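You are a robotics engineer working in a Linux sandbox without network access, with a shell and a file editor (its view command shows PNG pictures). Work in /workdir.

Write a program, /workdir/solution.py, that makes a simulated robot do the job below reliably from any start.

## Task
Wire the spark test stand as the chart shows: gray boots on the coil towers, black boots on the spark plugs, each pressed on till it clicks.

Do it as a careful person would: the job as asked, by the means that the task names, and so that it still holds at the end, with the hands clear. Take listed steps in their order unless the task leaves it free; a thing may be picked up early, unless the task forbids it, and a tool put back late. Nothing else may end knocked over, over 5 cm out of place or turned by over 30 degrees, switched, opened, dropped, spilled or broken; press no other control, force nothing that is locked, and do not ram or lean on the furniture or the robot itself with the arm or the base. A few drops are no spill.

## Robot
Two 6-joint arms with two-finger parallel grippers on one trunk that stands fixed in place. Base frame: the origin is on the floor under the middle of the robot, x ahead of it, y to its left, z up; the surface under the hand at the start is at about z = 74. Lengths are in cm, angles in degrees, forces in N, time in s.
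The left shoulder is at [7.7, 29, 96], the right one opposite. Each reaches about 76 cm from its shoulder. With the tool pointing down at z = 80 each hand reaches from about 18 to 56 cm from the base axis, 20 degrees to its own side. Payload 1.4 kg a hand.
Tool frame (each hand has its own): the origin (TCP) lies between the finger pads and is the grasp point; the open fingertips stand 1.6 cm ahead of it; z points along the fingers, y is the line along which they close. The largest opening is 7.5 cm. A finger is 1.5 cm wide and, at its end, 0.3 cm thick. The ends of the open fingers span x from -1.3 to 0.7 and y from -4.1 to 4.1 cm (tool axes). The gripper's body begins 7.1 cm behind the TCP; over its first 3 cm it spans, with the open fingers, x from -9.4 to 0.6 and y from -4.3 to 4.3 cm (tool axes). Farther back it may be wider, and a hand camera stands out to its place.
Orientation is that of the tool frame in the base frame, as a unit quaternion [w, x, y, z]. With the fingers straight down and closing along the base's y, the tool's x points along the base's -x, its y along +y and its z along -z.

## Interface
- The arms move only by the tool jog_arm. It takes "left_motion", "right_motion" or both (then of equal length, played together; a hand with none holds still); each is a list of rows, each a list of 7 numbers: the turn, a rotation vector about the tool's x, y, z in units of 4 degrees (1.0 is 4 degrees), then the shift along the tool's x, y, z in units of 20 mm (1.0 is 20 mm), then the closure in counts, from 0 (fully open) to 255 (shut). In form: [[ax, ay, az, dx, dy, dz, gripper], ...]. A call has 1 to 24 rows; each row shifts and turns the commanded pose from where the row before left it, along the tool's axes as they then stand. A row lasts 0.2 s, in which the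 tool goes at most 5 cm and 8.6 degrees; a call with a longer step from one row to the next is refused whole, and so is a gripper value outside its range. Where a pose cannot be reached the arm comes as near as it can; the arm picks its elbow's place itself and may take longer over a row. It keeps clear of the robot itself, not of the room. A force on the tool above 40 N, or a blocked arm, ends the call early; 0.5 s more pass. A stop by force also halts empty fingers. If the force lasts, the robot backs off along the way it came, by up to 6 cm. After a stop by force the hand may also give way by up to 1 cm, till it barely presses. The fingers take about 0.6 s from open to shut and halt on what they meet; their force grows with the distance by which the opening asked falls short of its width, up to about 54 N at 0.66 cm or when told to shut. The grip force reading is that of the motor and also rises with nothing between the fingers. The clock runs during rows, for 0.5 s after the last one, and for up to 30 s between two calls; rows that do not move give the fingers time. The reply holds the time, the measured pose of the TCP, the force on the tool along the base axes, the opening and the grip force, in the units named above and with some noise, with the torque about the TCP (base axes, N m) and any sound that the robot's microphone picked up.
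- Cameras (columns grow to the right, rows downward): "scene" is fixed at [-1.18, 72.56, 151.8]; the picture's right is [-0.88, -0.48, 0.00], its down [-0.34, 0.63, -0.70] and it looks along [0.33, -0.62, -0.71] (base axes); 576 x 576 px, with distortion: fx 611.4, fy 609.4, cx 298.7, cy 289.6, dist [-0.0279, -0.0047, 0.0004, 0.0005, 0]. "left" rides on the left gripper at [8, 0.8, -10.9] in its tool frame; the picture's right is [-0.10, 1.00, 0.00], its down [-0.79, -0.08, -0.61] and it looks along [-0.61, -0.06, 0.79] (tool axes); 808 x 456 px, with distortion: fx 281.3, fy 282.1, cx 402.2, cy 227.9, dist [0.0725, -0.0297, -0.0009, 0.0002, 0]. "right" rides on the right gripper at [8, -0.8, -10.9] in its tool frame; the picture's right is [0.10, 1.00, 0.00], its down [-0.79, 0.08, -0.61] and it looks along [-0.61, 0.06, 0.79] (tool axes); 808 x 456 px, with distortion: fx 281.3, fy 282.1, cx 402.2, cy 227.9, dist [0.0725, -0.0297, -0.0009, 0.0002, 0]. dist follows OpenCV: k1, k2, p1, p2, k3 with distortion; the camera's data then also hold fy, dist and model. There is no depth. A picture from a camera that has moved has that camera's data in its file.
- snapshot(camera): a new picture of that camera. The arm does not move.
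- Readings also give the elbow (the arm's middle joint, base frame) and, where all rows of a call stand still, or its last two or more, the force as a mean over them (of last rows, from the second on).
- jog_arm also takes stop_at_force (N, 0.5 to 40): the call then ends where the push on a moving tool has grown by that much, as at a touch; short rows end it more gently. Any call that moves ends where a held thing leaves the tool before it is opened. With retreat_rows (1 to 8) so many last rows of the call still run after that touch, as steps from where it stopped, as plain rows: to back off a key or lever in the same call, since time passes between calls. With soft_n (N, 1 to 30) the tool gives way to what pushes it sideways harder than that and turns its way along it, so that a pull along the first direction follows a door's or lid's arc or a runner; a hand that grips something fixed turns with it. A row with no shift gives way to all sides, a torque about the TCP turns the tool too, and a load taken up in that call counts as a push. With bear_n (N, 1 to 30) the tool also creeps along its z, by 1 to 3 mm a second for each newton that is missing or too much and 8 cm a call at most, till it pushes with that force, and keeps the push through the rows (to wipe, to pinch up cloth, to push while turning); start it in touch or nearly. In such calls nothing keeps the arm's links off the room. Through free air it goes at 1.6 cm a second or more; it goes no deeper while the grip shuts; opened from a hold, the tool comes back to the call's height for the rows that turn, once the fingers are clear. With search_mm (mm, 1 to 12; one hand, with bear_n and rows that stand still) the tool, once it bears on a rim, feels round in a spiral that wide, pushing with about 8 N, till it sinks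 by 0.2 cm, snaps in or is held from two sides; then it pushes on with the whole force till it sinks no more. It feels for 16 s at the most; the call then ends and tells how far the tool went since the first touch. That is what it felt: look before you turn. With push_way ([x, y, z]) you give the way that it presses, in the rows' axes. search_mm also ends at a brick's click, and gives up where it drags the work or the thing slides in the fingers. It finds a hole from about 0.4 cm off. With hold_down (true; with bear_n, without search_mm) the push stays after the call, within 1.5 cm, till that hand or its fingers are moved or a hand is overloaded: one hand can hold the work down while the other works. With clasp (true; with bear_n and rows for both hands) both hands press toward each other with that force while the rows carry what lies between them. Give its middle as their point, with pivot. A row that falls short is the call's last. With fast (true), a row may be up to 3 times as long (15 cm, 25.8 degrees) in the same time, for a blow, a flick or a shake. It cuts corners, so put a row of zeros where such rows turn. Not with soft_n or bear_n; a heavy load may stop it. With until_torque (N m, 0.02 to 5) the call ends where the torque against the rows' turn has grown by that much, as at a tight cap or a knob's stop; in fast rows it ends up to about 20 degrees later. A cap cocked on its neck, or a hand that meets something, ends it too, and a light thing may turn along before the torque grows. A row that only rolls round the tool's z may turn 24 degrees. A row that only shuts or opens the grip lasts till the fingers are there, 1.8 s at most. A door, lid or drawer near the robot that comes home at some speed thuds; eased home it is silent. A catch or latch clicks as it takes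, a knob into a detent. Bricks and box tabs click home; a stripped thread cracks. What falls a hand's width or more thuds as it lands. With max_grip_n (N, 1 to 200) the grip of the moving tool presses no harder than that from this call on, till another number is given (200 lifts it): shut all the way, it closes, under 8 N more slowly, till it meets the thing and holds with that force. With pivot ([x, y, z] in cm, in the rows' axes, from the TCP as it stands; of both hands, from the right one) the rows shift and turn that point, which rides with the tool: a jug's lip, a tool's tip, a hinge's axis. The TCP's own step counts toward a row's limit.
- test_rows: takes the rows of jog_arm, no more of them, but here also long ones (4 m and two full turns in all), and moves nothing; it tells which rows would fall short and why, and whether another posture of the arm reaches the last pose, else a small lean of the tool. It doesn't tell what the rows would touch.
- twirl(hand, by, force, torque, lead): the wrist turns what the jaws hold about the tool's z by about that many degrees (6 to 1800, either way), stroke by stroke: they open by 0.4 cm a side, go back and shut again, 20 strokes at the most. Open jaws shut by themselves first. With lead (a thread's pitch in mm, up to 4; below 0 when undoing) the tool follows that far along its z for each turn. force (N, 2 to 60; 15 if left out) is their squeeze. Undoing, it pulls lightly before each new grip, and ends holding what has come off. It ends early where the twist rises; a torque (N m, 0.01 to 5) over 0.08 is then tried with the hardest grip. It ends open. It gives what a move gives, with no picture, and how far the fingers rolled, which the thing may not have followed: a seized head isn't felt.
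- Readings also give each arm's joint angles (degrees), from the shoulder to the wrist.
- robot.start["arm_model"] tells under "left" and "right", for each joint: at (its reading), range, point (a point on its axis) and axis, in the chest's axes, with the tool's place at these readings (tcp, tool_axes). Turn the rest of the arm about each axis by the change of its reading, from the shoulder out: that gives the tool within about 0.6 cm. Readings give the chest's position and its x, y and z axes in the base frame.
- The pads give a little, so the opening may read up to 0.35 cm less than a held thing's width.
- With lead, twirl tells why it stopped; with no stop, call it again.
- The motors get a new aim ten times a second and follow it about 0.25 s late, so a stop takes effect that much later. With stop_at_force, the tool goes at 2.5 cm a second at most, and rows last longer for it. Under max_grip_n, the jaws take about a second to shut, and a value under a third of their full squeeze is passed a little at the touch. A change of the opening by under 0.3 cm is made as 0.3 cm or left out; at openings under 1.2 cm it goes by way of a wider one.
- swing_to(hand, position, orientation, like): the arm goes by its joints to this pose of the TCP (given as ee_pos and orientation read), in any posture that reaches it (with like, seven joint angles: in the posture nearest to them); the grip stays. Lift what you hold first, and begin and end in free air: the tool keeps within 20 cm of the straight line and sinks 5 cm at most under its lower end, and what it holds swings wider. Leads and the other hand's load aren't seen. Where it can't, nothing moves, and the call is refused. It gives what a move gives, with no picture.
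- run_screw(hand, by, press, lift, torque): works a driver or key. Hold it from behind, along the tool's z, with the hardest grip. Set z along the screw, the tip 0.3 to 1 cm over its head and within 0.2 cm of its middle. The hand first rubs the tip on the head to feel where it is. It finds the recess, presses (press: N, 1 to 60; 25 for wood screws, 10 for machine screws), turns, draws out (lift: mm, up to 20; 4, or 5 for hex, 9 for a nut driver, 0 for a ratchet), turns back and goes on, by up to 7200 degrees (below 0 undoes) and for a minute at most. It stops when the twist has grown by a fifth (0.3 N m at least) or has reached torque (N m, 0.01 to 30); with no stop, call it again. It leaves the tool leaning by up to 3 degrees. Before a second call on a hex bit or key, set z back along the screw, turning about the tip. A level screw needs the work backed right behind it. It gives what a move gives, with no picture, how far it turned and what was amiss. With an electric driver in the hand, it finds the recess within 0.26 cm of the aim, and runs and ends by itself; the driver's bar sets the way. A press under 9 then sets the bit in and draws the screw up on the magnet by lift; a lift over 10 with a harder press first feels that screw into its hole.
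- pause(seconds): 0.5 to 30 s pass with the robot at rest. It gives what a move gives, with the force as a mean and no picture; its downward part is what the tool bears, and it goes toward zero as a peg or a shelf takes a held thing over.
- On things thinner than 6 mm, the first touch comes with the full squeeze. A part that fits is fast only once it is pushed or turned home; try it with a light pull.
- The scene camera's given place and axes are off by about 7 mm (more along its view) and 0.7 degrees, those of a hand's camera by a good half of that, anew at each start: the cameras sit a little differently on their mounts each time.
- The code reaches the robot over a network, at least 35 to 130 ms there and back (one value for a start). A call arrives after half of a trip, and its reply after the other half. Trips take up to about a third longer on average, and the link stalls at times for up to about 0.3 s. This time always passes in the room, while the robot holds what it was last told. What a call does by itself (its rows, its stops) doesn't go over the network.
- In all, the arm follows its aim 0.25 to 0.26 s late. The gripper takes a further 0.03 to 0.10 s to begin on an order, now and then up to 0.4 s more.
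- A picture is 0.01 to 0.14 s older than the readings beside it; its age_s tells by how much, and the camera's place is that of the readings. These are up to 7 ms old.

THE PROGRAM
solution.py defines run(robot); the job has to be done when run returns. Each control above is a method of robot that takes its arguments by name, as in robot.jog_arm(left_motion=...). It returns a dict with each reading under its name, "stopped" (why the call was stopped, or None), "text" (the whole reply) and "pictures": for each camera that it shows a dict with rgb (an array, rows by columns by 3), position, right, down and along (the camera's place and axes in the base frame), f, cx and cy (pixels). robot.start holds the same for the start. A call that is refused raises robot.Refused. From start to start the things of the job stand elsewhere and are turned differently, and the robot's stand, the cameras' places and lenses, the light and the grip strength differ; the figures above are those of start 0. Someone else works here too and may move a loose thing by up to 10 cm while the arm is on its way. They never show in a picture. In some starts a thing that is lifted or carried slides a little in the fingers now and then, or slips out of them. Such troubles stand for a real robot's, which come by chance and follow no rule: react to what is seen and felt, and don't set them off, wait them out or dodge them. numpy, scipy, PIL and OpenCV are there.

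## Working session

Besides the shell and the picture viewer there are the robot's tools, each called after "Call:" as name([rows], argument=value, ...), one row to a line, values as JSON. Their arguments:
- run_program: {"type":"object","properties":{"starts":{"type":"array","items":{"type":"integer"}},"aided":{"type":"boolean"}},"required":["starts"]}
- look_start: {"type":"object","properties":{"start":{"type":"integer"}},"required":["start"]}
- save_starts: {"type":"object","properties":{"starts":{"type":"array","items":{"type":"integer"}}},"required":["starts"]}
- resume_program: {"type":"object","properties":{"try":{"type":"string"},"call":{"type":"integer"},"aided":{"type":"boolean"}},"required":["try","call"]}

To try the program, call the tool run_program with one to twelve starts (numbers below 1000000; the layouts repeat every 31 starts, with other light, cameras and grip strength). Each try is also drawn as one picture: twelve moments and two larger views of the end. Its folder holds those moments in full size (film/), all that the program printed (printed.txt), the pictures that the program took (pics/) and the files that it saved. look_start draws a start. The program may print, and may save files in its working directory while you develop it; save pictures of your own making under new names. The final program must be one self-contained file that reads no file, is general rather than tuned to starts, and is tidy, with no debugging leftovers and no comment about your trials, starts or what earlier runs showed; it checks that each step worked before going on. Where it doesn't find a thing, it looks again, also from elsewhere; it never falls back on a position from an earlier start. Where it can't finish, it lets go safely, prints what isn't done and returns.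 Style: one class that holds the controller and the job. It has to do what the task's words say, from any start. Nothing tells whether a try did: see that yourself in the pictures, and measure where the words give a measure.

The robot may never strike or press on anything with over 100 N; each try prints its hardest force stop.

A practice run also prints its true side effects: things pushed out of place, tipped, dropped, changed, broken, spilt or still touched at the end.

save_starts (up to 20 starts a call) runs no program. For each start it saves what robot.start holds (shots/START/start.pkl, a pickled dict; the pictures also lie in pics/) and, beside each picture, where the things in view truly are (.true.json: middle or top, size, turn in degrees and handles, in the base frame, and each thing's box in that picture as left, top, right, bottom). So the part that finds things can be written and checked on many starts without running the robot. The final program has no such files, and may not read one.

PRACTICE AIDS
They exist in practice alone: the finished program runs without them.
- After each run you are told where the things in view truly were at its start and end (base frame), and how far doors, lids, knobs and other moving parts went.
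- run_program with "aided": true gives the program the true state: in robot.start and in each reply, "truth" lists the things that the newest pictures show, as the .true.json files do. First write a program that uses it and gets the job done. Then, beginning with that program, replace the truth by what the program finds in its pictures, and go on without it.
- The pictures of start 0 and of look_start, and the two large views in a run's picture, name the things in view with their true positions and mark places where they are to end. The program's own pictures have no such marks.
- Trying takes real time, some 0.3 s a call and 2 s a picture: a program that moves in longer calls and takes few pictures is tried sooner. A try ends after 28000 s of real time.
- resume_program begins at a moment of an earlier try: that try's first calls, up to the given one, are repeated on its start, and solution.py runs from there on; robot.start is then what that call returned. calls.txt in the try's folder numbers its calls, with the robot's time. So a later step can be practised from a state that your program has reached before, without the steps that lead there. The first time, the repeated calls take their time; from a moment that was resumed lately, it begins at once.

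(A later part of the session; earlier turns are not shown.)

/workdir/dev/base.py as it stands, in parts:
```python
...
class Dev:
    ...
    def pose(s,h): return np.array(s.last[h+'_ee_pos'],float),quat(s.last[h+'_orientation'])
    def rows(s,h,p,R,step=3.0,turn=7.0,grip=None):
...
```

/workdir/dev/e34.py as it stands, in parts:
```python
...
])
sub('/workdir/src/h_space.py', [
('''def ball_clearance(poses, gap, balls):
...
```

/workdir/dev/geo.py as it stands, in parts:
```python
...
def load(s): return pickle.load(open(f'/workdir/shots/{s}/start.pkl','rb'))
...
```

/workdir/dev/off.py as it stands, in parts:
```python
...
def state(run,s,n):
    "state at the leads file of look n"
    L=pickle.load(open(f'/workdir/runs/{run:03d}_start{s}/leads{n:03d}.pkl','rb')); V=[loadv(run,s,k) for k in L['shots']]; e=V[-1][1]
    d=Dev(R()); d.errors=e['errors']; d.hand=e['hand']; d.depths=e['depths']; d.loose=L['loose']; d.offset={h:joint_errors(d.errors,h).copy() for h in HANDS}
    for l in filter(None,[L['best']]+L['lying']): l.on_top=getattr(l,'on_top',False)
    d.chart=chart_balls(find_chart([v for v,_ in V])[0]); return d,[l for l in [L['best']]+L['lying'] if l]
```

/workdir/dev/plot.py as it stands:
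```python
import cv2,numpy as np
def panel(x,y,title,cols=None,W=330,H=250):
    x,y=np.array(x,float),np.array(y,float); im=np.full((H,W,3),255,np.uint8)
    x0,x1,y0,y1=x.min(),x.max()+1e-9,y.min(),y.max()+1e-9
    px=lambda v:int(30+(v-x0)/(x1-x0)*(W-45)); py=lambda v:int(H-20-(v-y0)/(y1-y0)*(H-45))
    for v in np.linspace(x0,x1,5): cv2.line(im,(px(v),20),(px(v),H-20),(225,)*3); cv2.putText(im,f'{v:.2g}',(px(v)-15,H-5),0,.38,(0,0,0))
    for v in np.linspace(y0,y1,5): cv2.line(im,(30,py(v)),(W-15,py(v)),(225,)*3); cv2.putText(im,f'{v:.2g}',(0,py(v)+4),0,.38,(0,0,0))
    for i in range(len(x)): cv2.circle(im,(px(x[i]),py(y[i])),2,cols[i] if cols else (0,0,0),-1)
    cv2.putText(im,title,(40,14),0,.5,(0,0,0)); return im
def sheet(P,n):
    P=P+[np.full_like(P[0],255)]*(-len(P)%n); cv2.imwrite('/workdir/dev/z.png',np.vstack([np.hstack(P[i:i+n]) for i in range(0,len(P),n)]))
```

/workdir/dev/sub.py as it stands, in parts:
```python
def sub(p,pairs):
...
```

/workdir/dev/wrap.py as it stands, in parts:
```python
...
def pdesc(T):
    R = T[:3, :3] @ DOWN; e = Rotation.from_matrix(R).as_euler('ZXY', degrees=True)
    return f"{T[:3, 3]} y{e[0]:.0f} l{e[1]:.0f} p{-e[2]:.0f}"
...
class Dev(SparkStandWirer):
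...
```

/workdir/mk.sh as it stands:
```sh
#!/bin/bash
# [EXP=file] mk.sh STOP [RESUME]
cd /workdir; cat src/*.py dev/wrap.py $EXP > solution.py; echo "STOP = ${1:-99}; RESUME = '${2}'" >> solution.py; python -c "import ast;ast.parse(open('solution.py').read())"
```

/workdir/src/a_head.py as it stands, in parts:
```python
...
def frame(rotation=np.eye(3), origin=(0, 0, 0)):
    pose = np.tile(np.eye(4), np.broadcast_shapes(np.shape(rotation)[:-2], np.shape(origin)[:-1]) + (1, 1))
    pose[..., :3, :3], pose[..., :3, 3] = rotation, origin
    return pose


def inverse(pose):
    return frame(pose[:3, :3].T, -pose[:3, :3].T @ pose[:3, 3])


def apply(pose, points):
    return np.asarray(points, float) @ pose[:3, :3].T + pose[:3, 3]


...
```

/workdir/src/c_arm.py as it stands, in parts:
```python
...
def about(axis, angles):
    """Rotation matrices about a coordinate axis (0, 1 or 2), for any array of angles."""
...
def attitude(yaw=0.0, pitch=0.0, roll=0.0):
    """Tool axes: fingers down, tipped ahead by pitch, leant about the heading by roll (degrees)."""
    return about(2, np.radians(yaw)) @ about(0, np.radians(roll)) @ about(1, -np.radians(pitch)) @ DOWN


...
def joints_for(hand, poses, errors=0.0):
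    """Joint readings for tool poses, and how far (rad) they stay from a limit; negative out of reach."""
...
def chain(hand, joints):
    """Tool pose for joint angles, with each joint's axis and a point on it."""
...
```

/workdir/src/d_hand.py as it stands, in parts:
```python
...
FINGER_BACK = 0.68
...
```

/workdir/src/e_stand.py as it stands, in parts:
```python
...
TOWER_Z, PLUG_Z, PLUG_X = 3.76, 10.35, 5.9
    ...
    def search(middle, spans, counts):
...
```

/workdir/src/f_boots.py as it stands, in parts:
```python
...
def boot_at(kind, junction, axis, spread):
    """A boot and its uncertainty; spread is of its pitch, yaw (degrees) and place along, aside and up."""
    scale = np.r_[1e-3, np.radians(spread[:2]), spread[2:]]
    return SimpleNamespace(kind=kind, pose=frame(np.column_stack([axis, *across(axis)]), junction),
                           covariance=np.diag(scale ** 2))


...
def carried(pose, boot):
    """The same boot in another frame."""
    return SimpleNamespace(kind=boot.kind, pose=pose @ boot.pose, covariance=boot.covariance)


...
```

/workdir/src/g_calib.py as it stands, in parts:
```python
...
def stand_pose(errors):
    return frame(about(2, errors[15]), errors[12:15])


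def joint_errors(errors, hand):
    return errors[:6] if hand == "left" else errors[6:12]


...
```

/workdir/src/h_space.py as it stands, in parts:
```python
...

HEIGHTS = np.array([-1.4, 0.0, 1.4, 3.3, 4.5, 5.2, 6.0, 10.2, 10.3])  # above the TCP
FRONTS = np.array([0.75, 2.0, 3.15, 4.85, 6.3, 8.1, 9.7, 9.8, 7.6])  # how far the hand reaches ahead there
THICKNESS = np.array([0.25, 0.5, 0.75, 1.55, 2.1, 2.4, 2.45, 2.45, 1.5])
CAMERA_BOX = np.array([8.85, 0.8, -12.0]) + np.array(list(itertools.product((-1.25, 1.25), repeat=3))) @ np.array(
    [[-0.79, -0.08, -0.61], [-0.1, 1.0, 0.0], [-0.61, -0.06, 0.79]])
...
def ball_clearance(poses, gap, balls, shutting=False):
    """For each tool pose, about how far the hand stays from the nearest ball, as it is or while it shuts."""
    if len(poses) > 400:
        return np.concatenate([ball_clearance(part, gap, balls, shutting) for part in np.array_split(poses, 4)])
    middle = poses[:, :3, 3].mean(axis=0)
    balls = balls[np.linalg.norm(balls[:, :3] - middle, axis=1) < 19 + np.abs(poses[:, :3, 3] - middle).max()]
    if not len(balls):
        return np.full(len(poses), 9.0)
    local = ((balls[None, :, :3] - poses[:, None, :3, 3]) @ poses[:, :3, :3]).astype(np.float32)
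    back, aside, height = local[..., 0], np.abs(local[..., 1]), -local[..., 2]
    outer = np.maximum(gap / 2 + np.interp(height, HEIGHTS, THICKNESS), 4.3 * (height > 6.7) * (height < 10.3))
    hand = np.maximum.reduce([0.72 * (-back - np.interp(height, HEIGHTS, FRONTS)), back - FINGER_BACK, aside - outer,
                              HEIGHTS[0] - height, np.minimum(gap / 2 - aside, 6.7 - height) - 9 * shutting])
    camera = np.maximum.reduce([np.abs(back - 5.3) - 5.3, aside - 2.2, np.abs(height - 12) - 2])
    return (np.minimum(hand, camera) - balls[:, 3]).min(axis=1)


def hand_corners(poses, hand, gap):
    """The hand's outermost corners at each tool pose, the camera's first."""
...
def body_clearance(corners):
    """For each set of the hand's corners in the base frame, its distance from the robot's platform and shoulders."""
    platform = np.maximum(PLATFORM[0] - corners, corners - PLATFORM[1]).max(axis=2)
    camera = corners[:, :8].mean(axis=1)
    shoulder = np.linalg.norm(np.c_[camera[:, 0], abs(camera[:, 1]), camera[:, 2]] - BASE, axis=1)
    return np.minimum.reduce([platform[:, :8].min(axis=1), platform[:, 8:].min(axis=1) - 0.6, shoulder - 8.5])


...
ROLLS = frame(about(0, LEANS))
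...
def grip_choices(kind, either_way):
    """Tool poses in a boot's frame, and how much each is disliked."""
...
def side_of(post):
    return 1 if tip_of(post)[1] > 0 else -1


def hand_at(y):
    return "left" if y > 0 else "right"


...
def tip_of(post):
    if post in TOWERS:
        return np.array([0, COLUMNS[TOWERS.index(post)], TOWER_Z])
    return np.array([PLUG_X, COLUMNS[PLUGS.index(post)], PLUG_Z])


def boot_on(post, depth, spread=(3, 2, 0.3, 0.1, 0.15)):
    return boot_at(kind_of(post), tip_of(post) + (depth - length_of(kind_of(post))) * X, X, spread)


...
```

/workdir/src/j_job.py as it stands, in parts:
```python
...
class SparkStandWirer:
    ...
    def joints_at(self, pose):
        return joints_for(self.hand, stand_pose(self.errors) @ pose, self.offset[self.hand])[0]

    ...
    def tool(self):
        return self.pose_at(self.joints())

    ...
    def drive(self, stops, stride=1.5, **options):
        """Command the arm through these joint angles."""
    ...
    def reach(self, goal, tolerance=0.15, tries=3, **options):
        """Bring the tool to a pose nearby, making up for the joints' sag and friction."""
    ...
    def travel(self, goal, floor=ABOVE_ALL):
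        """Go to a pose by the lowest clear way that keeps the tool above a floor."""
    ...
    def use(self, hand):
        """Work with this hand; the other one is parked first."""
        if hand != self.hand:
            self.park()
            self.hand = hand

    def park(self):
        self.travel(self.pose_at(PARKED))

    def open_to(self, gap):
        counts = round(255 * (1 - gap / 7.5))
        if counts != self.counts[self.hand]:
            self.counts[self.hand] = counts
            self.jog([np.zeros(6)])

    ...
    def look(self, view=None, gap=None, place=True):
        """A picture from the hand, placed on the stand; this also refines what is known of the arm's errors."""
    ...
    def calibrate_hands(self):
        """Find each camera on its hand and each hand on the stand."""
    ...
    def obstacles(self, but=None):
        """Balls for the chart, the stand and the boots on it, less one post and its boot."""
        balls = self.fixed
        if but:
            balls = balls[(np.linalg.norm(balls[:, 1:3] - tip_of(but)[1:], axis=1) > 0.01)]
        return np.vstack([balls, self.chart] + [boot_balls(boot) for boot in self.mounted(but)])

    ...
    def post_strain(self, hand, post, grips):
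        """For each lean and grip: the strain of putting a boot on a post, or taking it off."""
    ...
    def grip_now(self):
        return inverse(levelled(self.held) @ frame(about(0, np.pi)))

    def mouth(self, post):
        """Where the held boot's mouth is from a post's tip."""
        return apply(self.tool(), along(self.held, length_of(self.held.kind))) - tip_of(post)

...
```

```bash
cd /workdir/dev; cat > t67.py <<'E'
exec(open('/workdir/dev/off.py').read())
sys.path.insert(0,'/workdir/dev')
from plot import *
S=pickle.load(open('/workdir/dev/slides.pkl','rb'))
R=[]
for c in S:
    if c['post'] not in 'ABCDEFGH' or c['end']=='none': continue
    if c['s']==494: continue
    g=frame(attitude(0,c['held'][1]),c['held'][0]); post=c['post']; rows=np.array(c['rows'])
    k=c['k']; 
    dep=1.75 if c['end']=='snap' else rows[k-1][1]-0.8*min(-rows[k-1][6],35)/35
    on=frame(origin=[0,0,rows[0][3]*0])@boot_on(post,dep).pose@frame(about(0,np.radians(c['look'][3])))@g
    y=tip_of(post)[1]
    P=apply(inverse(on),[[5.9,y,PLUG_Z],[4.9,y-4*side_of(post),PLUG_Z],[2.42,y,5.6]])*[-1,1,-1]
    R.append((c['end'],c['run'],c['s'],post,c['n'],c['look'][3],c['held'][1],c['held'][0],round(rows[k][0]),round(dep,2),P))
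for r in sorted(R,key=lambda r:(r[0],r[5],r[6])):
    if r[0]=='stop' or (r[5] and r[6]<=12): print(*r[:-1],*r[-1])
T=[r for r in R if abs(r[5])>3 and r[6]<24]
col=[(0,0,255) if r[0]=='stop' else (0,160,0) if abs(r[5])<10 else (255,0,0) for r in T]
sheet([panel([r[-1][0][0] for r in T],[r[-1][0][2] for r in T],'plug ahead vs height',col,700,500),panel([r[-1][2][0] for r in T],[r[-1][2][2] for r in T],'housing edge',col,700,500)],2)
E
python t67.py
```

```text
snap 29 90 A 0 -14.0 9.0 [1.56 0.02 0.94] 30 1.75 [ 7.56 -1.61  4.32] [ 6.42 -5.5   3.53] [ 3.4  -0.47  0.32]
snap 33 437 A 0 -14.0 9.0 [1.75 0.03 0.96] 21 1.75 [ 7.37 -1.62  4.33] [ 6.23 -5.51  3.54] [ 3.21 -0.48  0.33]
snap 35 524 A 0 -14.0 9.0 [1.47 0.03 0.96] 24 1.75 [ 7.65 -1.62  4.29] [ 6.51 -5.51  3.49] [ 3.49 -0.48  0.28]
snap 29 44 A 0 -14.0 10.0 [1.55 0.   0.84] 27 1.75 [ 7.66 -1.59  4.29] [ 6.51 -5.48  3.51] [ 3.43 -0.45  0.35]
snap 33 459 A 0 -7.0 10.0 [1.73 0.04 0.93] 25 1.75 [ 7.49 -0.84  4.38] [ 6.42 -4.81  4.07] [ 3.25 -0.26  0.34]
snap 35 521 B 1 -7.0 11.0 [1.91 0.04 0.93] 26 1.75 [ 7.39 -0.84  4.28] [ 6.32 -4.81  3.99] [ 3.08 -0.26  0.32]
snap 31 326 C 0 -7.0 12.0 [1.88 0.04 0.98] 23 1.75 [ 7.48 -0.84  4.09] [ 6.41 -4.81  3.83] [ 3.1  -0.26  0.21]
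snap 33 438 B 0 -7.0 12.0 [1.77 0.03 1.09] 20 1.75 [ 7.57 -0.83  3.96] [ 6.49 -4.8   3.69] [ 3.19 -0.25  0.08]
snap 33 456 C 0 -7.0 12.0 [1.8  0.01 0.99] 22 1.75 [ 7.56 -0.81  4.07] [ 6.48 -4.78  3.8 ] [ 3.18 -0.23  0.18]
snap 33 456 B 0 -7.0 12.0 [1.73 0.04 0.86] 19 1.75 [ 7.66 -0.84  4.18] [ 6.58 -4.81  3.91] [ 3.27 -0.26  0.29]
snap 34 493 G 0 -7.0 12.0 [1.87 0.   0.96] 22 1.75 [ 7.5  -0.8   4.11] [6.62 3.17 4.8 ] [ 3.11 -0.22  0.22]
snap 35 505 B 0 -7.0 12.0 [1.3  0.04 0.99] 26 1.75 [ 8.05 -0.84  3.96] [ 6.97 -4.81  3.69] [ 3.67 -0.26  0.08]
snap 35 509 A 0 -7.0 12.0 [0.95 0.01 0.7 ] 25 1.75 [ 8.45 -0.81  4.17] [ 7.37 -4.78  3.91] [ 4.07 -0.23  0.29]
snap 35 521 A 0 -7.0 12.0 [1.71 0.09 0.9 ] 33 1.75 [ 7.67 -0.89  4.14] [ 6.59 -4.86  3.87] [ 3.28 -0.31  0.25]
snap 35 524 C 1 -7.0 12.0 [2.12 0.06 0.81] 26 1.75 [ 7.29 -0.86  4.31] [ 6.21 -4.83  4.04] [ 2.9  -0.28  0.42]
snap 35 524 B 1 -7.0 12.0 [2.1  0.01 0.91] 28 1.75 [ 7.28 -0.81  4.21] [ 6.2  -4.78  3.94] [ 2.9  -0.23  0.32]
snap 33 457 E 0 -1.0 11.0 [ 1.67 -0.02  0.56] 24 1.75 [ 7.71 -0.1   4.64] [6.74 3.9  4.9 ] [ 3.39 -0.01  0.65]
snap 31 326 H 0 7.0 8.0 [ 1.63 -0.03  0.95] 23 1.75 [7.43 0.83 4.6 ] [6.37 4.8  4.26] [3.33 0.25 0.42]
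snap 33 437 H 0 7.0 9.0 [ 1.71 -0.02  0.96] 25 1.75 [7.43 0.82 4.47] [6.37 4.79 4.15] [3.26 0.24 0.36]
snap 34 487 H 0 32.0 6.0 [ 1.8  -0.06  1.02] 29 1.75 [6.99 3.55 3.86] [5.78 6.94 1.86] [3.11 1.04 0.22]
stop 35 505 C 0 -7.0 8.0 [2.01 0.03 0.95] 28 0.56 [ 8.23 -0.83  4.49] [ 7.17 -4.8   4.15] [ 4.13 -0.25  0.3 ]
stop 35 524 C 1 -7.0 8.0 [2.22 0.04 0.96] 28 0.31 [ 8.27 -0.84  4.47] [ 7.22 -4.81  4.13] [ 4.17 -0.26  0.29]
stop 35 524 C 0 -7.0 8.0 [2.   0.08 0.92] 20 0.23 [ 8.58 -0.88  4.47] [ 7.52 -4.85  4.13] [ 4.47 -0.3   0.29]
stop 35 524 C 1 -7.0 8.0 [2.   0.08 0.92] 23 0.54 [ 8.27 -0.88  4.51] [ 7.21 -4.85  4.17] [ 4.17 -0.3   0.33]
stop 35 524 C 3 -7.0 8.0 [1.99 0.07 0.92] 38 0.55 [ 8.27 -0.87  4.51] [ 7.21 -4.84  4.17] [ 4.17 -0.29  0.33]
stop 35 505 C 1 -7.0 9.0 [1.99 0.03 0.94] 25 1.18 [ 7.72 -0.83  4.45] [ 6.66 -4.8   4.12] [ 3.55 -0.25  0.34]
stop 29 90 C 0 -7.0 10.0 [ 2.26 -0.    0.99] 31 0.88 [ 7.81 -0.8   4.26] [ 6.74 -4.77  3.95] [ 3.57 -0.22  0.22]
stop 29 90 C 1 -7.0 10.0 [ 2.24 -0.    0.98] 35 1.46 [ 7.27 -0.8   4.36] [ 6.2  -4.77  4.06] [ 3.02 -0.22  0.33]
stop 33 459 C 0 -7.0 10.0 [1.94 0.01 0.92] 29 1.07 [ 7.95 -0.81  4.31] [ 6.88 -4.78  4.  ] [ 3.71 -0.23  0.27]
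stop 33 459 C 1 -7.0 11.0 [1.89 0.01 0.91] 38 1.52 [ 7.64 -0.81  4.25] [ 6.57 -4.78  3.96] [ 3.33 -0.23  0.29]
stop 34 493 C 0 -7.0 11.0 [2.75 0.02 0.97] 27 0.69 [ 7.6  -0.82  4.2 ] [ 6.52 -4.79  3.91] [ 3.28 -0.24  0.23]
stop 35 524 C 0 -7.0 11.0 [2.13 0.04 0.94] 30 0.8 [ 8.11 -0.84  4.13] [ 7.03 -4.81  3.84] [ 3.79 -0.26  0.17]
stop 35 524 C 0 -7.0 11.0 [1.97 0.04 0.88] 27 1.03 [ 8.05 -0.84  4.2 ] [ 6.97 -4.81  3.92] [ 3.73 -0.26  0.24]
stop 35 524 C 1 -7.0 11.0 [1.96 0.05 0.88] 23 1.32 [ 7.77 -0.85  4.26] [ 6.7  -4.82  3.97] [ 3.46 -0.27  0.29]
stop 34 493 H 0 -7.0 12.0 [ 1.62 -0.02  0.74] 29 1.27 [ 8.26 -0.78  4.17] [7.39 3.19 4.86] [ 3.88 -0.2   0.29]
stop 34 493 C 1 -7.0 12.0 [2.76 0.02 0.97] 34 1.45 [ 6.92 -0.82  4.22] [ 5.84 -4.79  3.96] [ 2.54 -0.24  0.34]
stop 34 493 C 0 -7.0 12.0 [2.67 0.01 0.94] 31 1.29 [ 7.17 -0.81  4.2 ] [ 6.09 -4.78  3.93] [ 2.79 -0.23  0.31]
stop 34 493 B 0 -7.0 12.0 [2.36 0.01 0.95] 34 1.4 [ 7.37 -0.81  4.15] [ 6.29 -4.78  3.88] [ 2.98 -0.23  0.26]
stop 34 493 B 1 -7.0 12.0 [2.35 0.02 0.95] 31 1.17 [ 7.59 -0.82  4.1 ] [ 6.51 -4.79  3.83] [ 3.21 -0.24  0.21]
stop 34 493 B 0 -7.0 12.0 [2.59 0.01 0.82] 30 1.01 [ 7.55 -0.81  4.24] [ 6.47 -4.78  3.97] [ 3.17 -0.23  0.36]
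stop 34 493 B 1 -7.0 12.0 [2.58 0.02 0.82] 29 1.45 [ 7.13 -0.82  4.33] [ 6.05 -4.79  4.06] [ 2.74 -0.24  0.45]
stop 35 516 B 0 -7.0 12.0 [1.78 0.01 0.92] 38 1.66 [ 7.68 -0.81  4.11] [ 6.6  -4.78  3.85] [ 3.29 -0.23  0.23]
stop 34 493 C 2 -7.0 13.0 [2.74 0.02 0.96] 24 1.73 [ 6.74 -0.82  4.17] [ 5.66 -4.79  3.92] [ 2.29 -0.24  0.36]
stop 34 493 C 1 -7.0 13.0 [2.67 0.02 0.94] 36 1.63 [ 6.91 -0.82  4.15] [ 5.83 -4.79  3.9 ] [ 2.46 -0.24  0.34]
stop 34 493 B 2 -7.0 13.0 [2.58 0.02 0.82] 17 0.83 [ 7.8  -0.82  4.07] [ 6.72 -4.79  3.82] [ 3.35 -0.24  0.26]
stop 35 516 B 1 -7.0 13.0 [1.75 0.01 0.91] 40 1.91 [ 7.54 -0.81  4.04] [ 6.46 -4.78  3.79] [ 3.09 -0.23  0.23]
stop 35 521 B 0 -7.0 13.0 [1.85 0.04 0.91] 39 1.28 [ 8.06 -0.84  3.92] [ 6.97 -4.81  3.67] [ 3.61 -0.26  0.11]
stop 35 524 B 0 -7.0 13.0 [2.1  0.01 0.91] 28 1.27 [ 7.83 -0.81  3.97] [ 6.74 -4.78  3.72] [ 3.37 -0.23  0.16]
stop 34 493 B 2 -7.0 14.0 [2.32 0.02 0.94] 36 1.53 [ 7.41 -0.82  3.92] [ 6.33 -4.79  3.69] [ 2.9  -0.24  0.19]
stop 34 470 B 0 -7.0 18.0 [1.96 0.03 0.69] 40 0.89 [ 8.71 -0.83  3.32] [ 7.6  -4.8   3.17] [ 3.94 -0.25 -0.09]
stop 33 453 B 0 -7.0 32.0 [ 2.   -0.    0.88] 36 1.29 [ 8.77 -0.8   1.19] [ 7.67 -4.77  1.31] [ 3.32 -0.22 -0.96]
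stop 31 337 F 0 -0.0 2.0 [ 2.57 -0.02  1.07] 19 0.83 [6.89 0.02 5.28] [5.89 4.02 5.32] [3.24 0.02 0.66]
stop 31 337 F 1 -0.0 2.0 [ 2.56 -0.02  1.07] 23 0.83 [6.9  0.02 5.28] [5.9  4.02 5.32] [3.25 0.02 0.66]
stop 33 456 G 0 -0.0 5.0 [ 1.83 -0.01  0.85] 38 1.11 [7.63 0.01 5.09] [6.63 4.01 5.18] [3.75 0.01 0.67]
stop 34 466 G 0 -0.0 18.0 [ 1.71 -0.03  0.64] 39 1.16 [8.72 0.03 3.42] [7.76 4.03 3.73] [ 3.94  0.03 -0.02]
```

```bash
cd /workdir; cat > dev/e20.py <<'E'
def _run(s):
    s.calibrate_hands(); s.use('left'); post='C'; y=tip_of(post)[1]
    s.open_to(1.9)
    for p,l in [(4,0),(4,-4),(4,-7),(4,-14),(4,7),(8,0),(8,-7),(8,-14),(8,7),(12,-7),(12,0),(0,-7),(0,0),(0,-14)]:
        g=frame(attitude(0,p),[2.0,0,0.93]); rolled=boot_on(post,0).pose@frame(about(0,np.radians(l)))
        T=inverse(g)@frame(about(0,np.pi))
        s.held=carried(inverse(g),boot_at('gray',[0,0,0],X,np.ones(5)))
        G=s.grip_now()
        if p==4 and l==0: s.travel(frame(origin=-2*X)@rolled@G,0)
        s.reach(frame(origin=-2*X)@rolled@G,0.3,2); s.held,h=None,s.held; s.look(); s.held=h
        s.reach(frame(origin=-1.5*X)@rolled@G,0.1,3)
        s.quiet=post; at=-1.5; hand='left'
        while at<3.6:
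            at+=0.3; s.drive([s.joints_at(frame(origin=at*X)@rolled@G)+s.trim[hand]])
            if at-s.mouth(post)[0]>1.5: break
        s.quiet=False
        s.held=None; s.look(); s.held=h
        on=s.tool(); P=apply(inverse(on),[[5.9,y,PLUG_Z],[2.42,y,5.6]])*[-1,1,-1]
        print(p,l,pdesc(on),'mouth',s.mouth(post),'plug',P[0],'house',P[1],s.reply['left_force'],s.reply['left_moment'])
        s.drive([s.joints_at(frame(origin=-2*X)@rolled@G)+s.trim[hand]])
    s.held=None; s.park()
Dev.run=_run
E
EXP=dev/e20.py ./mk.sh 99
```

```text
(no output)
```

Call:
run_program(starts=[0])

```text
start 0: the program ran to its end; ended at 251 s after 251 calls; force stops 0; side effects: none; picture: runs/036_start0/film.png
truly, at the start (base frame, cm): red ignition lead middle [35.6, 47.1, 74.8]; gray boot middle [29.0, 37.8, 75.0], turned 159.0 degrees; black boot middle [41.0, 36.8, 75.0], turned -153.0 degrees; red ignition lead middle [23.7, -25.0, 74.5]; gray boot middle [28.2, -15.9, 75.0], turned -18.0 degrees; black boot middle [31.8, -18.2, 74.9], turned 16.0 degrees; red ignition lead middle [33.8, 34.5, 74.5]; gray boot middle [29.6, 25.3, 75.0], turned 8.0 degrees; black boot middle [33.9, 23.9, 74.9], turned 2.0 degrees; red ignition lead middle [34.1, -30.3, 74.8]; gray boot middle [34.5, -20.2, 75.1], turned -85.0 degrees; black boot middle [30.1, -20.6, 76.1], turned -91.0 degrees; red ignition lead middle [42.6, 41.7, 74.5]; gray boot middle [45.4, 32.1, 75.1], turned 102.0 degrees; black boot middle [49.4, 33.7, 74.9], turned -158.0 degrees; red ignition lead middle [44.9, -23.4, 74.5]
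truly, at the end (base frame, cm): red ignition lead middle [35.6, 47.1, 74.8]; gray boot middle [29.0, 37.8, 75.0], turned 159.0 degrees; black boot middle [41.0, 36.8, 75.0], turned -153.0 degrees; red ignition lead middle [23.7, -25.0, 74.5]; gray boot middle [28.2, -15.9, 75.0], turned -18.0 degrees; black boot middle [31.8, -18.2, 74.9], turned 16.0 degrees; red ignition lead middle [33.8, 34.5, 74.5]; gray boot middle [29.6, 25.3, 75.0], turned 8.0 degrees; black boot middle [33.9, 23.9, 74.9], turned 2.0 degrees; red ignition lead middle [34.1, -30.3, 74.8]; gray boot middle [34.5, -20.2, 75.1], turned -85.0 degrees; black boot middle [30.1, -20.6, 76.1], turned -91.0 degrees; red ignition lead middle [42.6, 41.7, 74.5]; gray boot middle [45.4, 32.1, 75.1], turned 102.0 degrees; black boot middle [49.4, 33.7, 74.9], turned -158.0 degrees; red ignition lead middle [44.9, -23.4, 74.5]
4 0 [0.01 6.05 5.25] y-0 l0 p1 mouth [2.15 0.06 0.43] plug [ 5.93 -0.02  5.04] house [ 2.41 -0.05  0.33] [-11.1, 0.1, 9.1] [0.05, -1.31, -0.02]
4 -4 [-3.19  6.02  5.21] y0 l-4 p1 mouth [-1.04 -0.04  0.4 ] plug [ 9.16 -0.43  5.  ] house [ 5.61 -0.08  0.31] [-10.6, -1.1, 8.8] [0.39, -1.45, 0.05]
4 -7 [-3.5   6.35  4.82] y1 l-6 p-0 mouth [-1.37  0.25 -0.02] plug [ 9.37 -1.07  5.48] house [ 5.91 -0.5   0.75] [-9.4, -0.2, 4.3] [0.18, -0.87, 0.15]
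4 -14 [-3.48  6.32  5.05] y1 l-14 p-0 mouth [-1.36  0.1   0.23] plug [ 9.34 -1.73  5.09] house [ 5.89 -0.54  0.47] [-9.7, 0.1, 6.9] [0.06, -1.21, 0.27]
4 7 [-3.41  6.26  4.9 ] y-2 l8 p-0 mouth [-1.29  0.32  0.06] plug [9.28 0.82 5.44] house [5.84 0.06 0.73] [-9.6, 0.5, 4.0] [0.07, -0.57, -0.35]
8 0 [0.01 5.95 4.83] y0 l0 p5 mouth [ 2.16 -0.05  0.03] plug [6.35 0.05 4.98] house [2.47 0.05 0.55] [-8.4, 0.8, 1.9] [0.03, -0.11, 0.01]
8 -7 [-2.29  6.29  5.14] y1 l-6 p4 mouth [-0.15  0.19  0.33] plug [ 8.56 -0.95  4.48] house [ 4.73 -0.39  0.05] [-13.9, -2.3, 15.0] [0.59, -2.17, 0.17]
8 -14 [-3.08  6.33  4.7 ] y1 l-14 p4 mouth [-0.95  0.09 -0.12] plug [ 9.32 -1.8   4.76] house [ 5.53 -0.61  0.41] [-8.9, 0.0, 1.5] [0.12, -0.28, 0.09]
8 7 [-2.38  6.05  5.3 ] y-2 l7 p4 mouth [-0.24  0.12  0.47] plug [8.61 0.86 4.37] house [ 4.8   0.14 -0.06] [-13.1, 2.1, 14.4] [-0.75, -2.03, -0.3]
12 -7 [-1.08  6.02  5.07] y0 l-7 p8 mouth [ 1.05 -0.09  0.23] plug [ 7.63 -0.69  4.23] house [ 3.54 -0.11  0.04] [-13.7, -1.4, 14.9] [0.61, -1.89, 0.26]
12 0 [0.   6.03 4.63] y-0 l-0 p8 mouth [ 2.13  0.01 -0.21] plug [ 6.65 -0.01  4.84] house [ 2.53 -0.02  0.62] [-9.3, -0.7, 6.5] [0.09, -0.41, 0.03]
0 -7 [-3.85  6.12  4.97] y1 l-7 p-4 mouth [-1.71  0.02  0.15] plug [ 9.39 -0.83  5.94] house [ 6.22 -0.25  1.01] [-9.9, 0.8, 3.9] [0.19, -0.67, 0.07]
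0 0 [-1.67  6.11  5.06] y-0 l0 p-4 mouth [0.46 0.11 0.22] plug [ 7.2  -0.03  5.79] house [ 4.05 -0.09  0.82] [-9.5, 0.9, 0.8] [0.14, -0.6, -0.1]
0 -14 [-4.05  6.23  5.03] y1 l-13 p-4 mouth [-1.92  0.01  0.22] plug [ 9.54 -1.6   5.8 ] house [ 6.41 -0.44  0.95] [-9.9, -0.1, 3.0] [0.18, -0.67, 0.13]
op -1 t 251.4 real 261 0 on
```

```bash
cd /workdir; cat dev/sub.py; grep -n "FRONTS\|HEIGHTS\|THICKNESS" src/*.py dev/wrap.py; cat > /tmp/ed.py <<'E'
import sys; sys.path.insert(0,'/workdir/dev')
from sub import sub
sub('/workdir/src/h_space.py',[
('''HEIGHTS = np.array([-1.4, 0.0, 1.4, 3.3, 4.5, 5.2, 6.0, 10.2, 10.3])  # above the TCP
FRONTS = np.array([0.75, 2.0, 3.15, 4.85, 6.3, 8.1, 9.7, 9.8, 7.6])  # how far the hand reaches ahead there
THICKNESS = np.array([0.25, 0.5, 0.75, 1.55, 2.1, 2.4, 2.45, 2.45, 1.5])
''','''HEIGHTS = np.array([-1.4, 0.0, 1.4, 3.3, 4.5, 5.2, 10.2, 10.3])  # above the TCP
THICKNESS = np.array([0.25, 0.5, 0.75, 1.55, 2.1, 2.4, 2.45, 1.5])  # of a finger there
'''),
('''    hand = np.maximum.reduce([0.72 * (-back - np.interp(height, HEIGHTS, FRONTS)), back - FINGER_BACK, aside - outer,
                              HEIGHTS[0] - height, np.minimum(gap / 2 - aside, 6.7 - height) - 9 * shutting])
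''','''    inner = gap / 2 - 0.25 * (height > 3.9)
    blade, root = 0.74 * (-back - 2.0 - 0.86 * height), 0.96 * (2.34 - 0.29 * back - height)  # the finger's sloping front
    hand = np.maximum.reduce([np.minimum(blade, root), -back - np.where(height < 10.3, 9.7, 7.6), back - FINGER_BACK,
                              aside - outer, HEIGHTS[0] - height, np.minimum(inner - aside, 6.7 - height) - 9 * shutting])
''')])
E
python /tmp/ed.py; ./mk.sh 99; cat > dev/t68.py <<'E'
exec(open('/workdir/dev/off.py').read())
import glob,re
W=lambda *a:None
for run,s in [(35,524),(35,518),(35,521),(33,437),(33,438),(31,326),(35,516),(35,505)]:
    log=open(f'/workdir/runs/{run:03d}_start{s}/log.txt').read().split('\n')
    post=None; seen=set()
    for l in log:
        m=re.match(r'== op \d+ (\w)->(\w)',l)
        if m: post=m.group(2)
        m=re.search(r'# LEAD look (\d+)',l)
        if m and post not in seen and post in 'ABCEH':
            seen.add(post)
            try: d,L=state(run,s,int(m.group(1)))
            except Exception as e: print(e); continue
            hand=d.hand=hand_at(side_of(post))
            grips,dis=grip_choices('gray',False); c=d.post_strain(hand,post,grips)+dis
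            r,g=np.unravel_index(c.argmin(),c.shape); G=grips[g]
            def body(T):
                based=stand_pose(d.errors)@T; q,room=joints_for(hand,based,joint_errors(d.errors,hand)); read=chain(hand,q)[0]
                return min(body_clearance(hand_corners(frame(A[:3,:3],read[:3,3])[None],hand,1.9))[0] for A in (based,read))
            P=lambda dep:boot_on(post,dep).pose@ROLLS[r]@G
            print(s,post,f"x{d.errors[12]:.1f} cost {c.min():.2f} {pdesc(ROLLS[r]@G)} shut {ball_clearance(P(1.95)[None],1.92,d.obstacles(post))[0]:.2f} open {ball_clearance(P(1.95)[None],3.2,d.obstacles(post))[0]:.2f} body {body(P(-.7)):.2f} {body(P(-1.3)):.2f}")
E
python dev/t68.py
```

```text
def sub(p,pairs):
    s=open(p).read()
    for a,b in pairs:
        if isinstance(a,tuple):
            i=s.index(a[0]); j=s.index(a[1],i); s=s[:i]+b+s[j:]
        else:
            assert s.count(a)==1,(a,s.count(a)); s=s.replace(a,b)
    open(p,'w').write(s)
src/h_space.py:6:HEIGHTS = np.array([-1.4, 0.0, 1.4, 3.3, 4.5, 5.2, 6.0, 10.2, 10.3])  # above the TCP
src/h_space.py:7:FRONTS = np.array([0.75, 2.0, 3.15, 4.85, 6.3, 8.1, 9.7, 9.8, 7.6])  # how far the hand reaches ahead there
src/h_space.py:8:THICKNESS = np.array([0.25, 0.5, 0.75, 1.55, 2.1, 2.4, 2.45, 2.45, 1.5])
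src/h_space.py:63:    outer = np.maximum(gap / 2 + np.interp(height, HEIGHTS, THICKNESS), 4.3 * (height > 6.7) * (height < 10.3))
src/h_space.py:64:    hand = np.maximum.reduce([0.72 * (-back - np.interp(height, HEIGHTS, FRONTS)), back - FINGER_BACK, aside - outer,
src/h_space.py:65:                              HEIGHTS[0] - height, np.minimum(gap / 2 - aside, 6.7 - height) - 9 * shutting])
524 E x30.3 cost 0.25 [1.62 0.   0.9 ] y-0 l0 p17 shut 0.92 open 0.92 body 0.33 -0.04
524 H x30.3 cost 0.28 [1.92 0.   0.9 ] y-0 l0 p17 shut 0.71 open 0.71 body 0.53 -0.06
524 C x30.3 cost 2.82 [2.22 0.11 0.89] y-0 l-7 p17 shut 0.23 open 0.23 body -0.19 -0.59
524 B x30.4 cost 3.36 [1.45 0.51 0.81] y0 l-32 p9 shut 0.04 open -0.06 body -0.28 -0.29
524 A x30.4 cost 1.24 [2.05 0.51 0.81] y0 l-32 p9 shut 0.21 open 0.48 body -0.39 -0.40
518 E x30.8 cost 0.64 [1.38 0.   0.93] y-0 l0 p13 shut 0.45 open 0.45 body 0.94 0.95
518 H x30.8 cost 0.64 [1.38 0.   0.93] y-0 l0 p13 shut 0.45 open 0.45 body 0.61 0.61
518 C x30.8 cost 0.73 [1.62 0.11 0.89] y-0 l-7 p17 shut 0.55 open 0.55 body 0.58 -0.01
518 B x30.8 cost 0.93 [1.92 0.11 0.89] y-0 l-7 p17 shut 0.39 open 0.39 body 0.85 0.26
518 A x30.8 cost 0.57 [1.38 0.22 0.9 ] y0 l-14 p13 shut 0.62 open 0.62 body 0.74 0.25
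521 E x31.0 cost 0.68 [1.38 0.   0.93] y-0 l0 p13 shut 0.45 open 0.45 body 0.51 0.51
521 H x31.2 cost 0.64 [1.38 0.   0.93] y-0 l0 p13 shut 0.45 open 0.45 body 0.55 0.54
521 C x31.2 cost 1.69 [1.92 0.11 0.89] y-0 l-7 p17 shut 0.39 open 0.39 body 0.25 -0.15
521 B x31.2 cost 1.43 [1.92 0.11 0.89] y-0 l-7 p17 shut 0.39 open 0.39 body 0.27 -0.21
521 A x31.2 cost 0.71 [1.68 0.22 0.9 ] y0 l-14 p13 shut 0.48 open 0.48 body 0.59 0.24
437 E x30.2 cost 1.03 [1.98 0.   0.93] y-0 l0 p13 shut 0.33 open 0.20 body 0.33 0.19
437 H x30.5 cost 0.74 [1.68 0.   0.93] y-0 l0 p13 shut 0.41 open 0.30 body 0.46 0.34
437 C x30.3 cost 3.71 [1.68 0.11 0.92] y-0 l-7 p13 shut -0.08 open -0.08 body 0.24 0.24
437 B x30.4 cost 3.65 [1.45 0.51 0.81] y0 l-32 p9 shut 0.04 open -0.06 body -0.23 -0.23
437 A x30.4 cost 1.32 [1.98 0.22 0.9 ] y0 l-14 p13 shut 0.33 open 0.33 body 0.32 -0.00
438 E x31.4 cost 0.64 [1.38 0.   0.93] y-0 l0 p13 shut 0.45 open 0.45 body 0.69 0.69
438 H x31.5 cost 0.64 [1.38 0.   0.93] y-0 l0 p13 shut 0.45 open 0.45 body 0.58 0.57
438 C x31.5 cost 0.93 [1.92 0.11 0.89] y-0 l-7 p17 shut 0.39 open 0.39 body 0.76 0.17
438 B x31.5 cost 0.93 [1.92 0.11 0.89] y-0 l-7 p17 shut 0.39 open 0.39 body 0.76 0.17
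438 A x31.6 cost 0.45 [1.92 0.11 0.89] y-0 l-7 p17 shut 0.65 open 0.62 body 0.73 0.14
326 E x31.4 cost 1.03 [1.98 0.   0.93] y-0 l0 p13 shut 0.33 open 0.20 body 0.65 0.65
326 H x31.5 cost 0.84 [1.68 0.   0.93] y-0 l0 p13 shut 0.41 open 0.30 body 0.52 0.52
326 C x31.6 cost 1.48 [1.92 0.11 0.89] y-0 l-7 p17 shut 0.39 open 0.39 body 0.39 -0.21
326 B x31.5 cost 1.54 [1.92 0.11 0.89] y-0 l-7 p17 shut 0.39 open 0.39 body 0.33 -0.27
326 A x31.5 cost 0.57 [1.38 0.22 0.9 ] y0 l-14 p13 shut 0.62 open 0.62 body 0.33 0.06
516 E x36.2 cost 0.06 [1.9  0.   0.53] y-0 l0 p27 shut 0.90 open 0.90 body 1.72 1.11
516 H x36.2 cost 0.06 [1.9  0.   0.53] y-0 l0 p27 shut 0.90 open 0.90 body 1.72 1.12
516 C x36.2 cost 0.08 [1.9  0.06 0.53] y-0 l-7 p27 shut 0.84 open 0.64 body 2.17 1.57
516 B x36.2 cost 0.10 [1.9  0.06 0.53] y-0 l-7 p27 shut 0.84 open 0.54 body 2.15 1.55
516 A x36.2 cost 0.06 [1.9  0.   0.53] y-0 l0 p27 shut 0.90 open 0.90 body 2.07 1.48
505 E x45.5 cost 0.06 [1.9  0.   0.53] y-0 l0 p27 shut 0.90 open 0.90 body 12.04 11.44
505 H x45.4 cost 0.06 [1.9  0.   0.53] y-0 l0 p27 shut 0.90 open 0.90 body 11.96 11.36
505 C x45.4 cost 0.08 [1.9  0.06 0.53] y-0 l-7 p27 shut 0.84 open 0.64 body 11.80 11.20
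505 B x45.4 cost 0.10 [1.9  0.06 0.53] y-0 l-7 p27 shut 0.84 open 0.53 body 11.83 11.23
505 A x45.4 cost 0.07 [1.9  0.06 0.53] y-0 l-7 p27 shut 0.87 open 0.65 body 11.88 11.28
```

```bash
cd /workdir; cat > dev/t69.py <<'E'
import heapq,itertools
T='ABCDEFGH'; FIN=dict(A=3,B=2,C=1,D=6,E=4,F=7,G=8,H=5)
col={t:i+1 for i,t in enumerate(T)}
def nxt(st,span):
    # st: tuple per lead: -1 not on, 0 gray on, k black on plug k
    d=dict(zip(T,st)); used={v for v in st if v>0}
    for side in ('DCBA','EFGH'):
        for i,t in enumerate(side):
            if d[t]==-1:
                if (i==0 or d[side[i-1]]>0) and not used&{col[t]-1,col[t],col[t]+1}: yield t+t,tuple(0 if u==t else d[u] for u in T),0
                break
    for t in T:
        if d[t]>=0:
            for p in range(1,9):
                if p not in used and abs(p-col[t])<=span: yield t+str(p),tuple(p if u==t else d[u] for u in T),(d[t]>0)
import functools,sys
for span in (3,4):
    goal=tuple(FIN[t] for t in T); start=(-1,)*8
    dist={start:0}; Q=[(0,start)]; par={start:[]}
    while Q:
        c,s=heapq.heappop(Q)
        if c>dist[s]: continue
        if goal in dist and c>dist[goal]: break
        for m,n,k in nxt(s,span):
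            cc=c+1
            if cc<dist.get(n,99): dist[n]=cc; par[n]=[(s,m)]; heapq.heappush(Q,(cc,n))
            elif cc==dist[n]: par[n].append((s,m))
    print(span,dist[goal])
    @functools.lru_cache(None)
    def sets(s):
        if s==start: return {frozenset():()}
        out={}
        for p,m in par[s]:
            for k,v in sets(p).items(): out.setdefault(k|{m},v+(m,))
        return out
    for v in list(sets(goal).values())[:40]: print(' '.join(v))
E
python dev/t69.py
```

```text
3 21
EE DD D1 CC E4 FF F3 GG G5 HH G8 F7 D6 C5 BB B3 AA B2 C1 H5 A3
EE DD D1 CC E4 FF F3 GG G6 HH G8 F7 D6 C5 BB B3 AA B2 C1 H5 A3
EE DD D1 CC E4 FF F5 GG G6 HH G8 F7 D6 C5 BB B3 AA B2 C1 H5 A3
4 21
EE DD D1 CC E4 FF F5 GG D6 C7 BB B3 AA B2 C1 G3 HH F7 H5 G8 A3
EE E1 FF DD F5 GG D6 CC E4 C7 BB B3 AA B2 C1 G3 HH F7 H5 G8 A3
EE DD D1 CC E4 FF F5 GG G6 HH G8 D6 C7 BB B3 AA B2 C1 F7 H5 A3
EE E1 FF DD F5 GG G4 HH G8 D6 CC E4 C7 BB B3 AA B2 C1 F7 H5 A3
EE E1 FF DD F5 GG G6 HH G8 D6 CC E4 C7 BB B3 AA B2 C1 F7 H5 A3
EE DD D1 CC E4 FF F2 GG G3 HH G8 F7 D6 C5 BB B3 AA B2 C1 H5 A3
EE DD D1 CC E4 FF F2 GG G5 HH G8 F7 D6 C5 BB B3 AA B2 C1 H5 A3
EE DD D1 CC E4 FF F2 GG G6 HH G8 F7 D6 C5 BB B3 AA B2 C1 H5 A3
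EE DD D1 CC E4 FF F3 GG G5 HH G8 F7 D6 C5 BB B3 AA B2 C1 H5 A3
EE DD D1 CC E4 FF F3 GG G6 HH G8 F7 D6 C5 BB B3 AA B2 C1 H5 A3
EE DD D1 CC E4 FF F5 GG G3 HH G8 F7 D6 C5 BB B3 AA B2 C1 H5 A3
EE DD D1 CC E4 FF F5 GG G6 HH G8 F7 D6 C5 BB B3 AA B2 C1 H5 A3
EE E1 FF F2 GG G3 HH G8 F7 DD D6 CC E4 C5 BB B3 AA B2 C1 H5 A3
EE E1 FF F2 GG G4 HH G8 F7 DD D6 CC E4 C5 BB B3 AA B2 C1 H5 A3
EE E1 FF F2 GG G5 HH G8 F7 DD D6 CC E4 C5 BB B3 AA B2 C1 H5 A3
EE E1 FF F2 GG G6 HH G8 F7 DD D6 CC E4 C5 BB B3 AA B2 C1 H5 A3
EE E1 FF F3 GG G4 HH G8 F7 DD D6 CC E4 C5 BB B3 AA B2 C1 H5 A3
EE E1 FF F3 GG G5 HH G8 F7 DD D6 CC E4 C5 BB B3 AA B2 C1 H5 A3
EE E1 FF F3 GG G6 HH G8 F7 DD D6 CC E4 C5 BB B3 AA B2 C1 H5 A3
EE E1 FF F4 GG G3 HH G8 F7 DD D6 CC E4 C5 BB B3 AA B2 C1 H5 A3
EE E1 FF F4 GG G5 HH G8 F7 DD D6 CC E4 C5 BB B3 AA B2 C1 H5 A3
EE E1 FF F4 GG G6 HH G8 F7 DD D6 CC E4 C5 BB B3 AA B2 C1 H5 A3
EE E1 FF F5 GG G3 HH G8 F7 DD D6 CC E4 C5 BB B3 AA B2 C1 H5 A3
EE E1 FF F5 GG G4 HH G8 F7 DD D6 CC E4 C5 BB B3 AA B2 C1 H5 A3
EE E1 FF F5 GG G6 HH G8 F7 DD D6 CC E4 C5 BB B3 AA B2 C1 H5 A3
```

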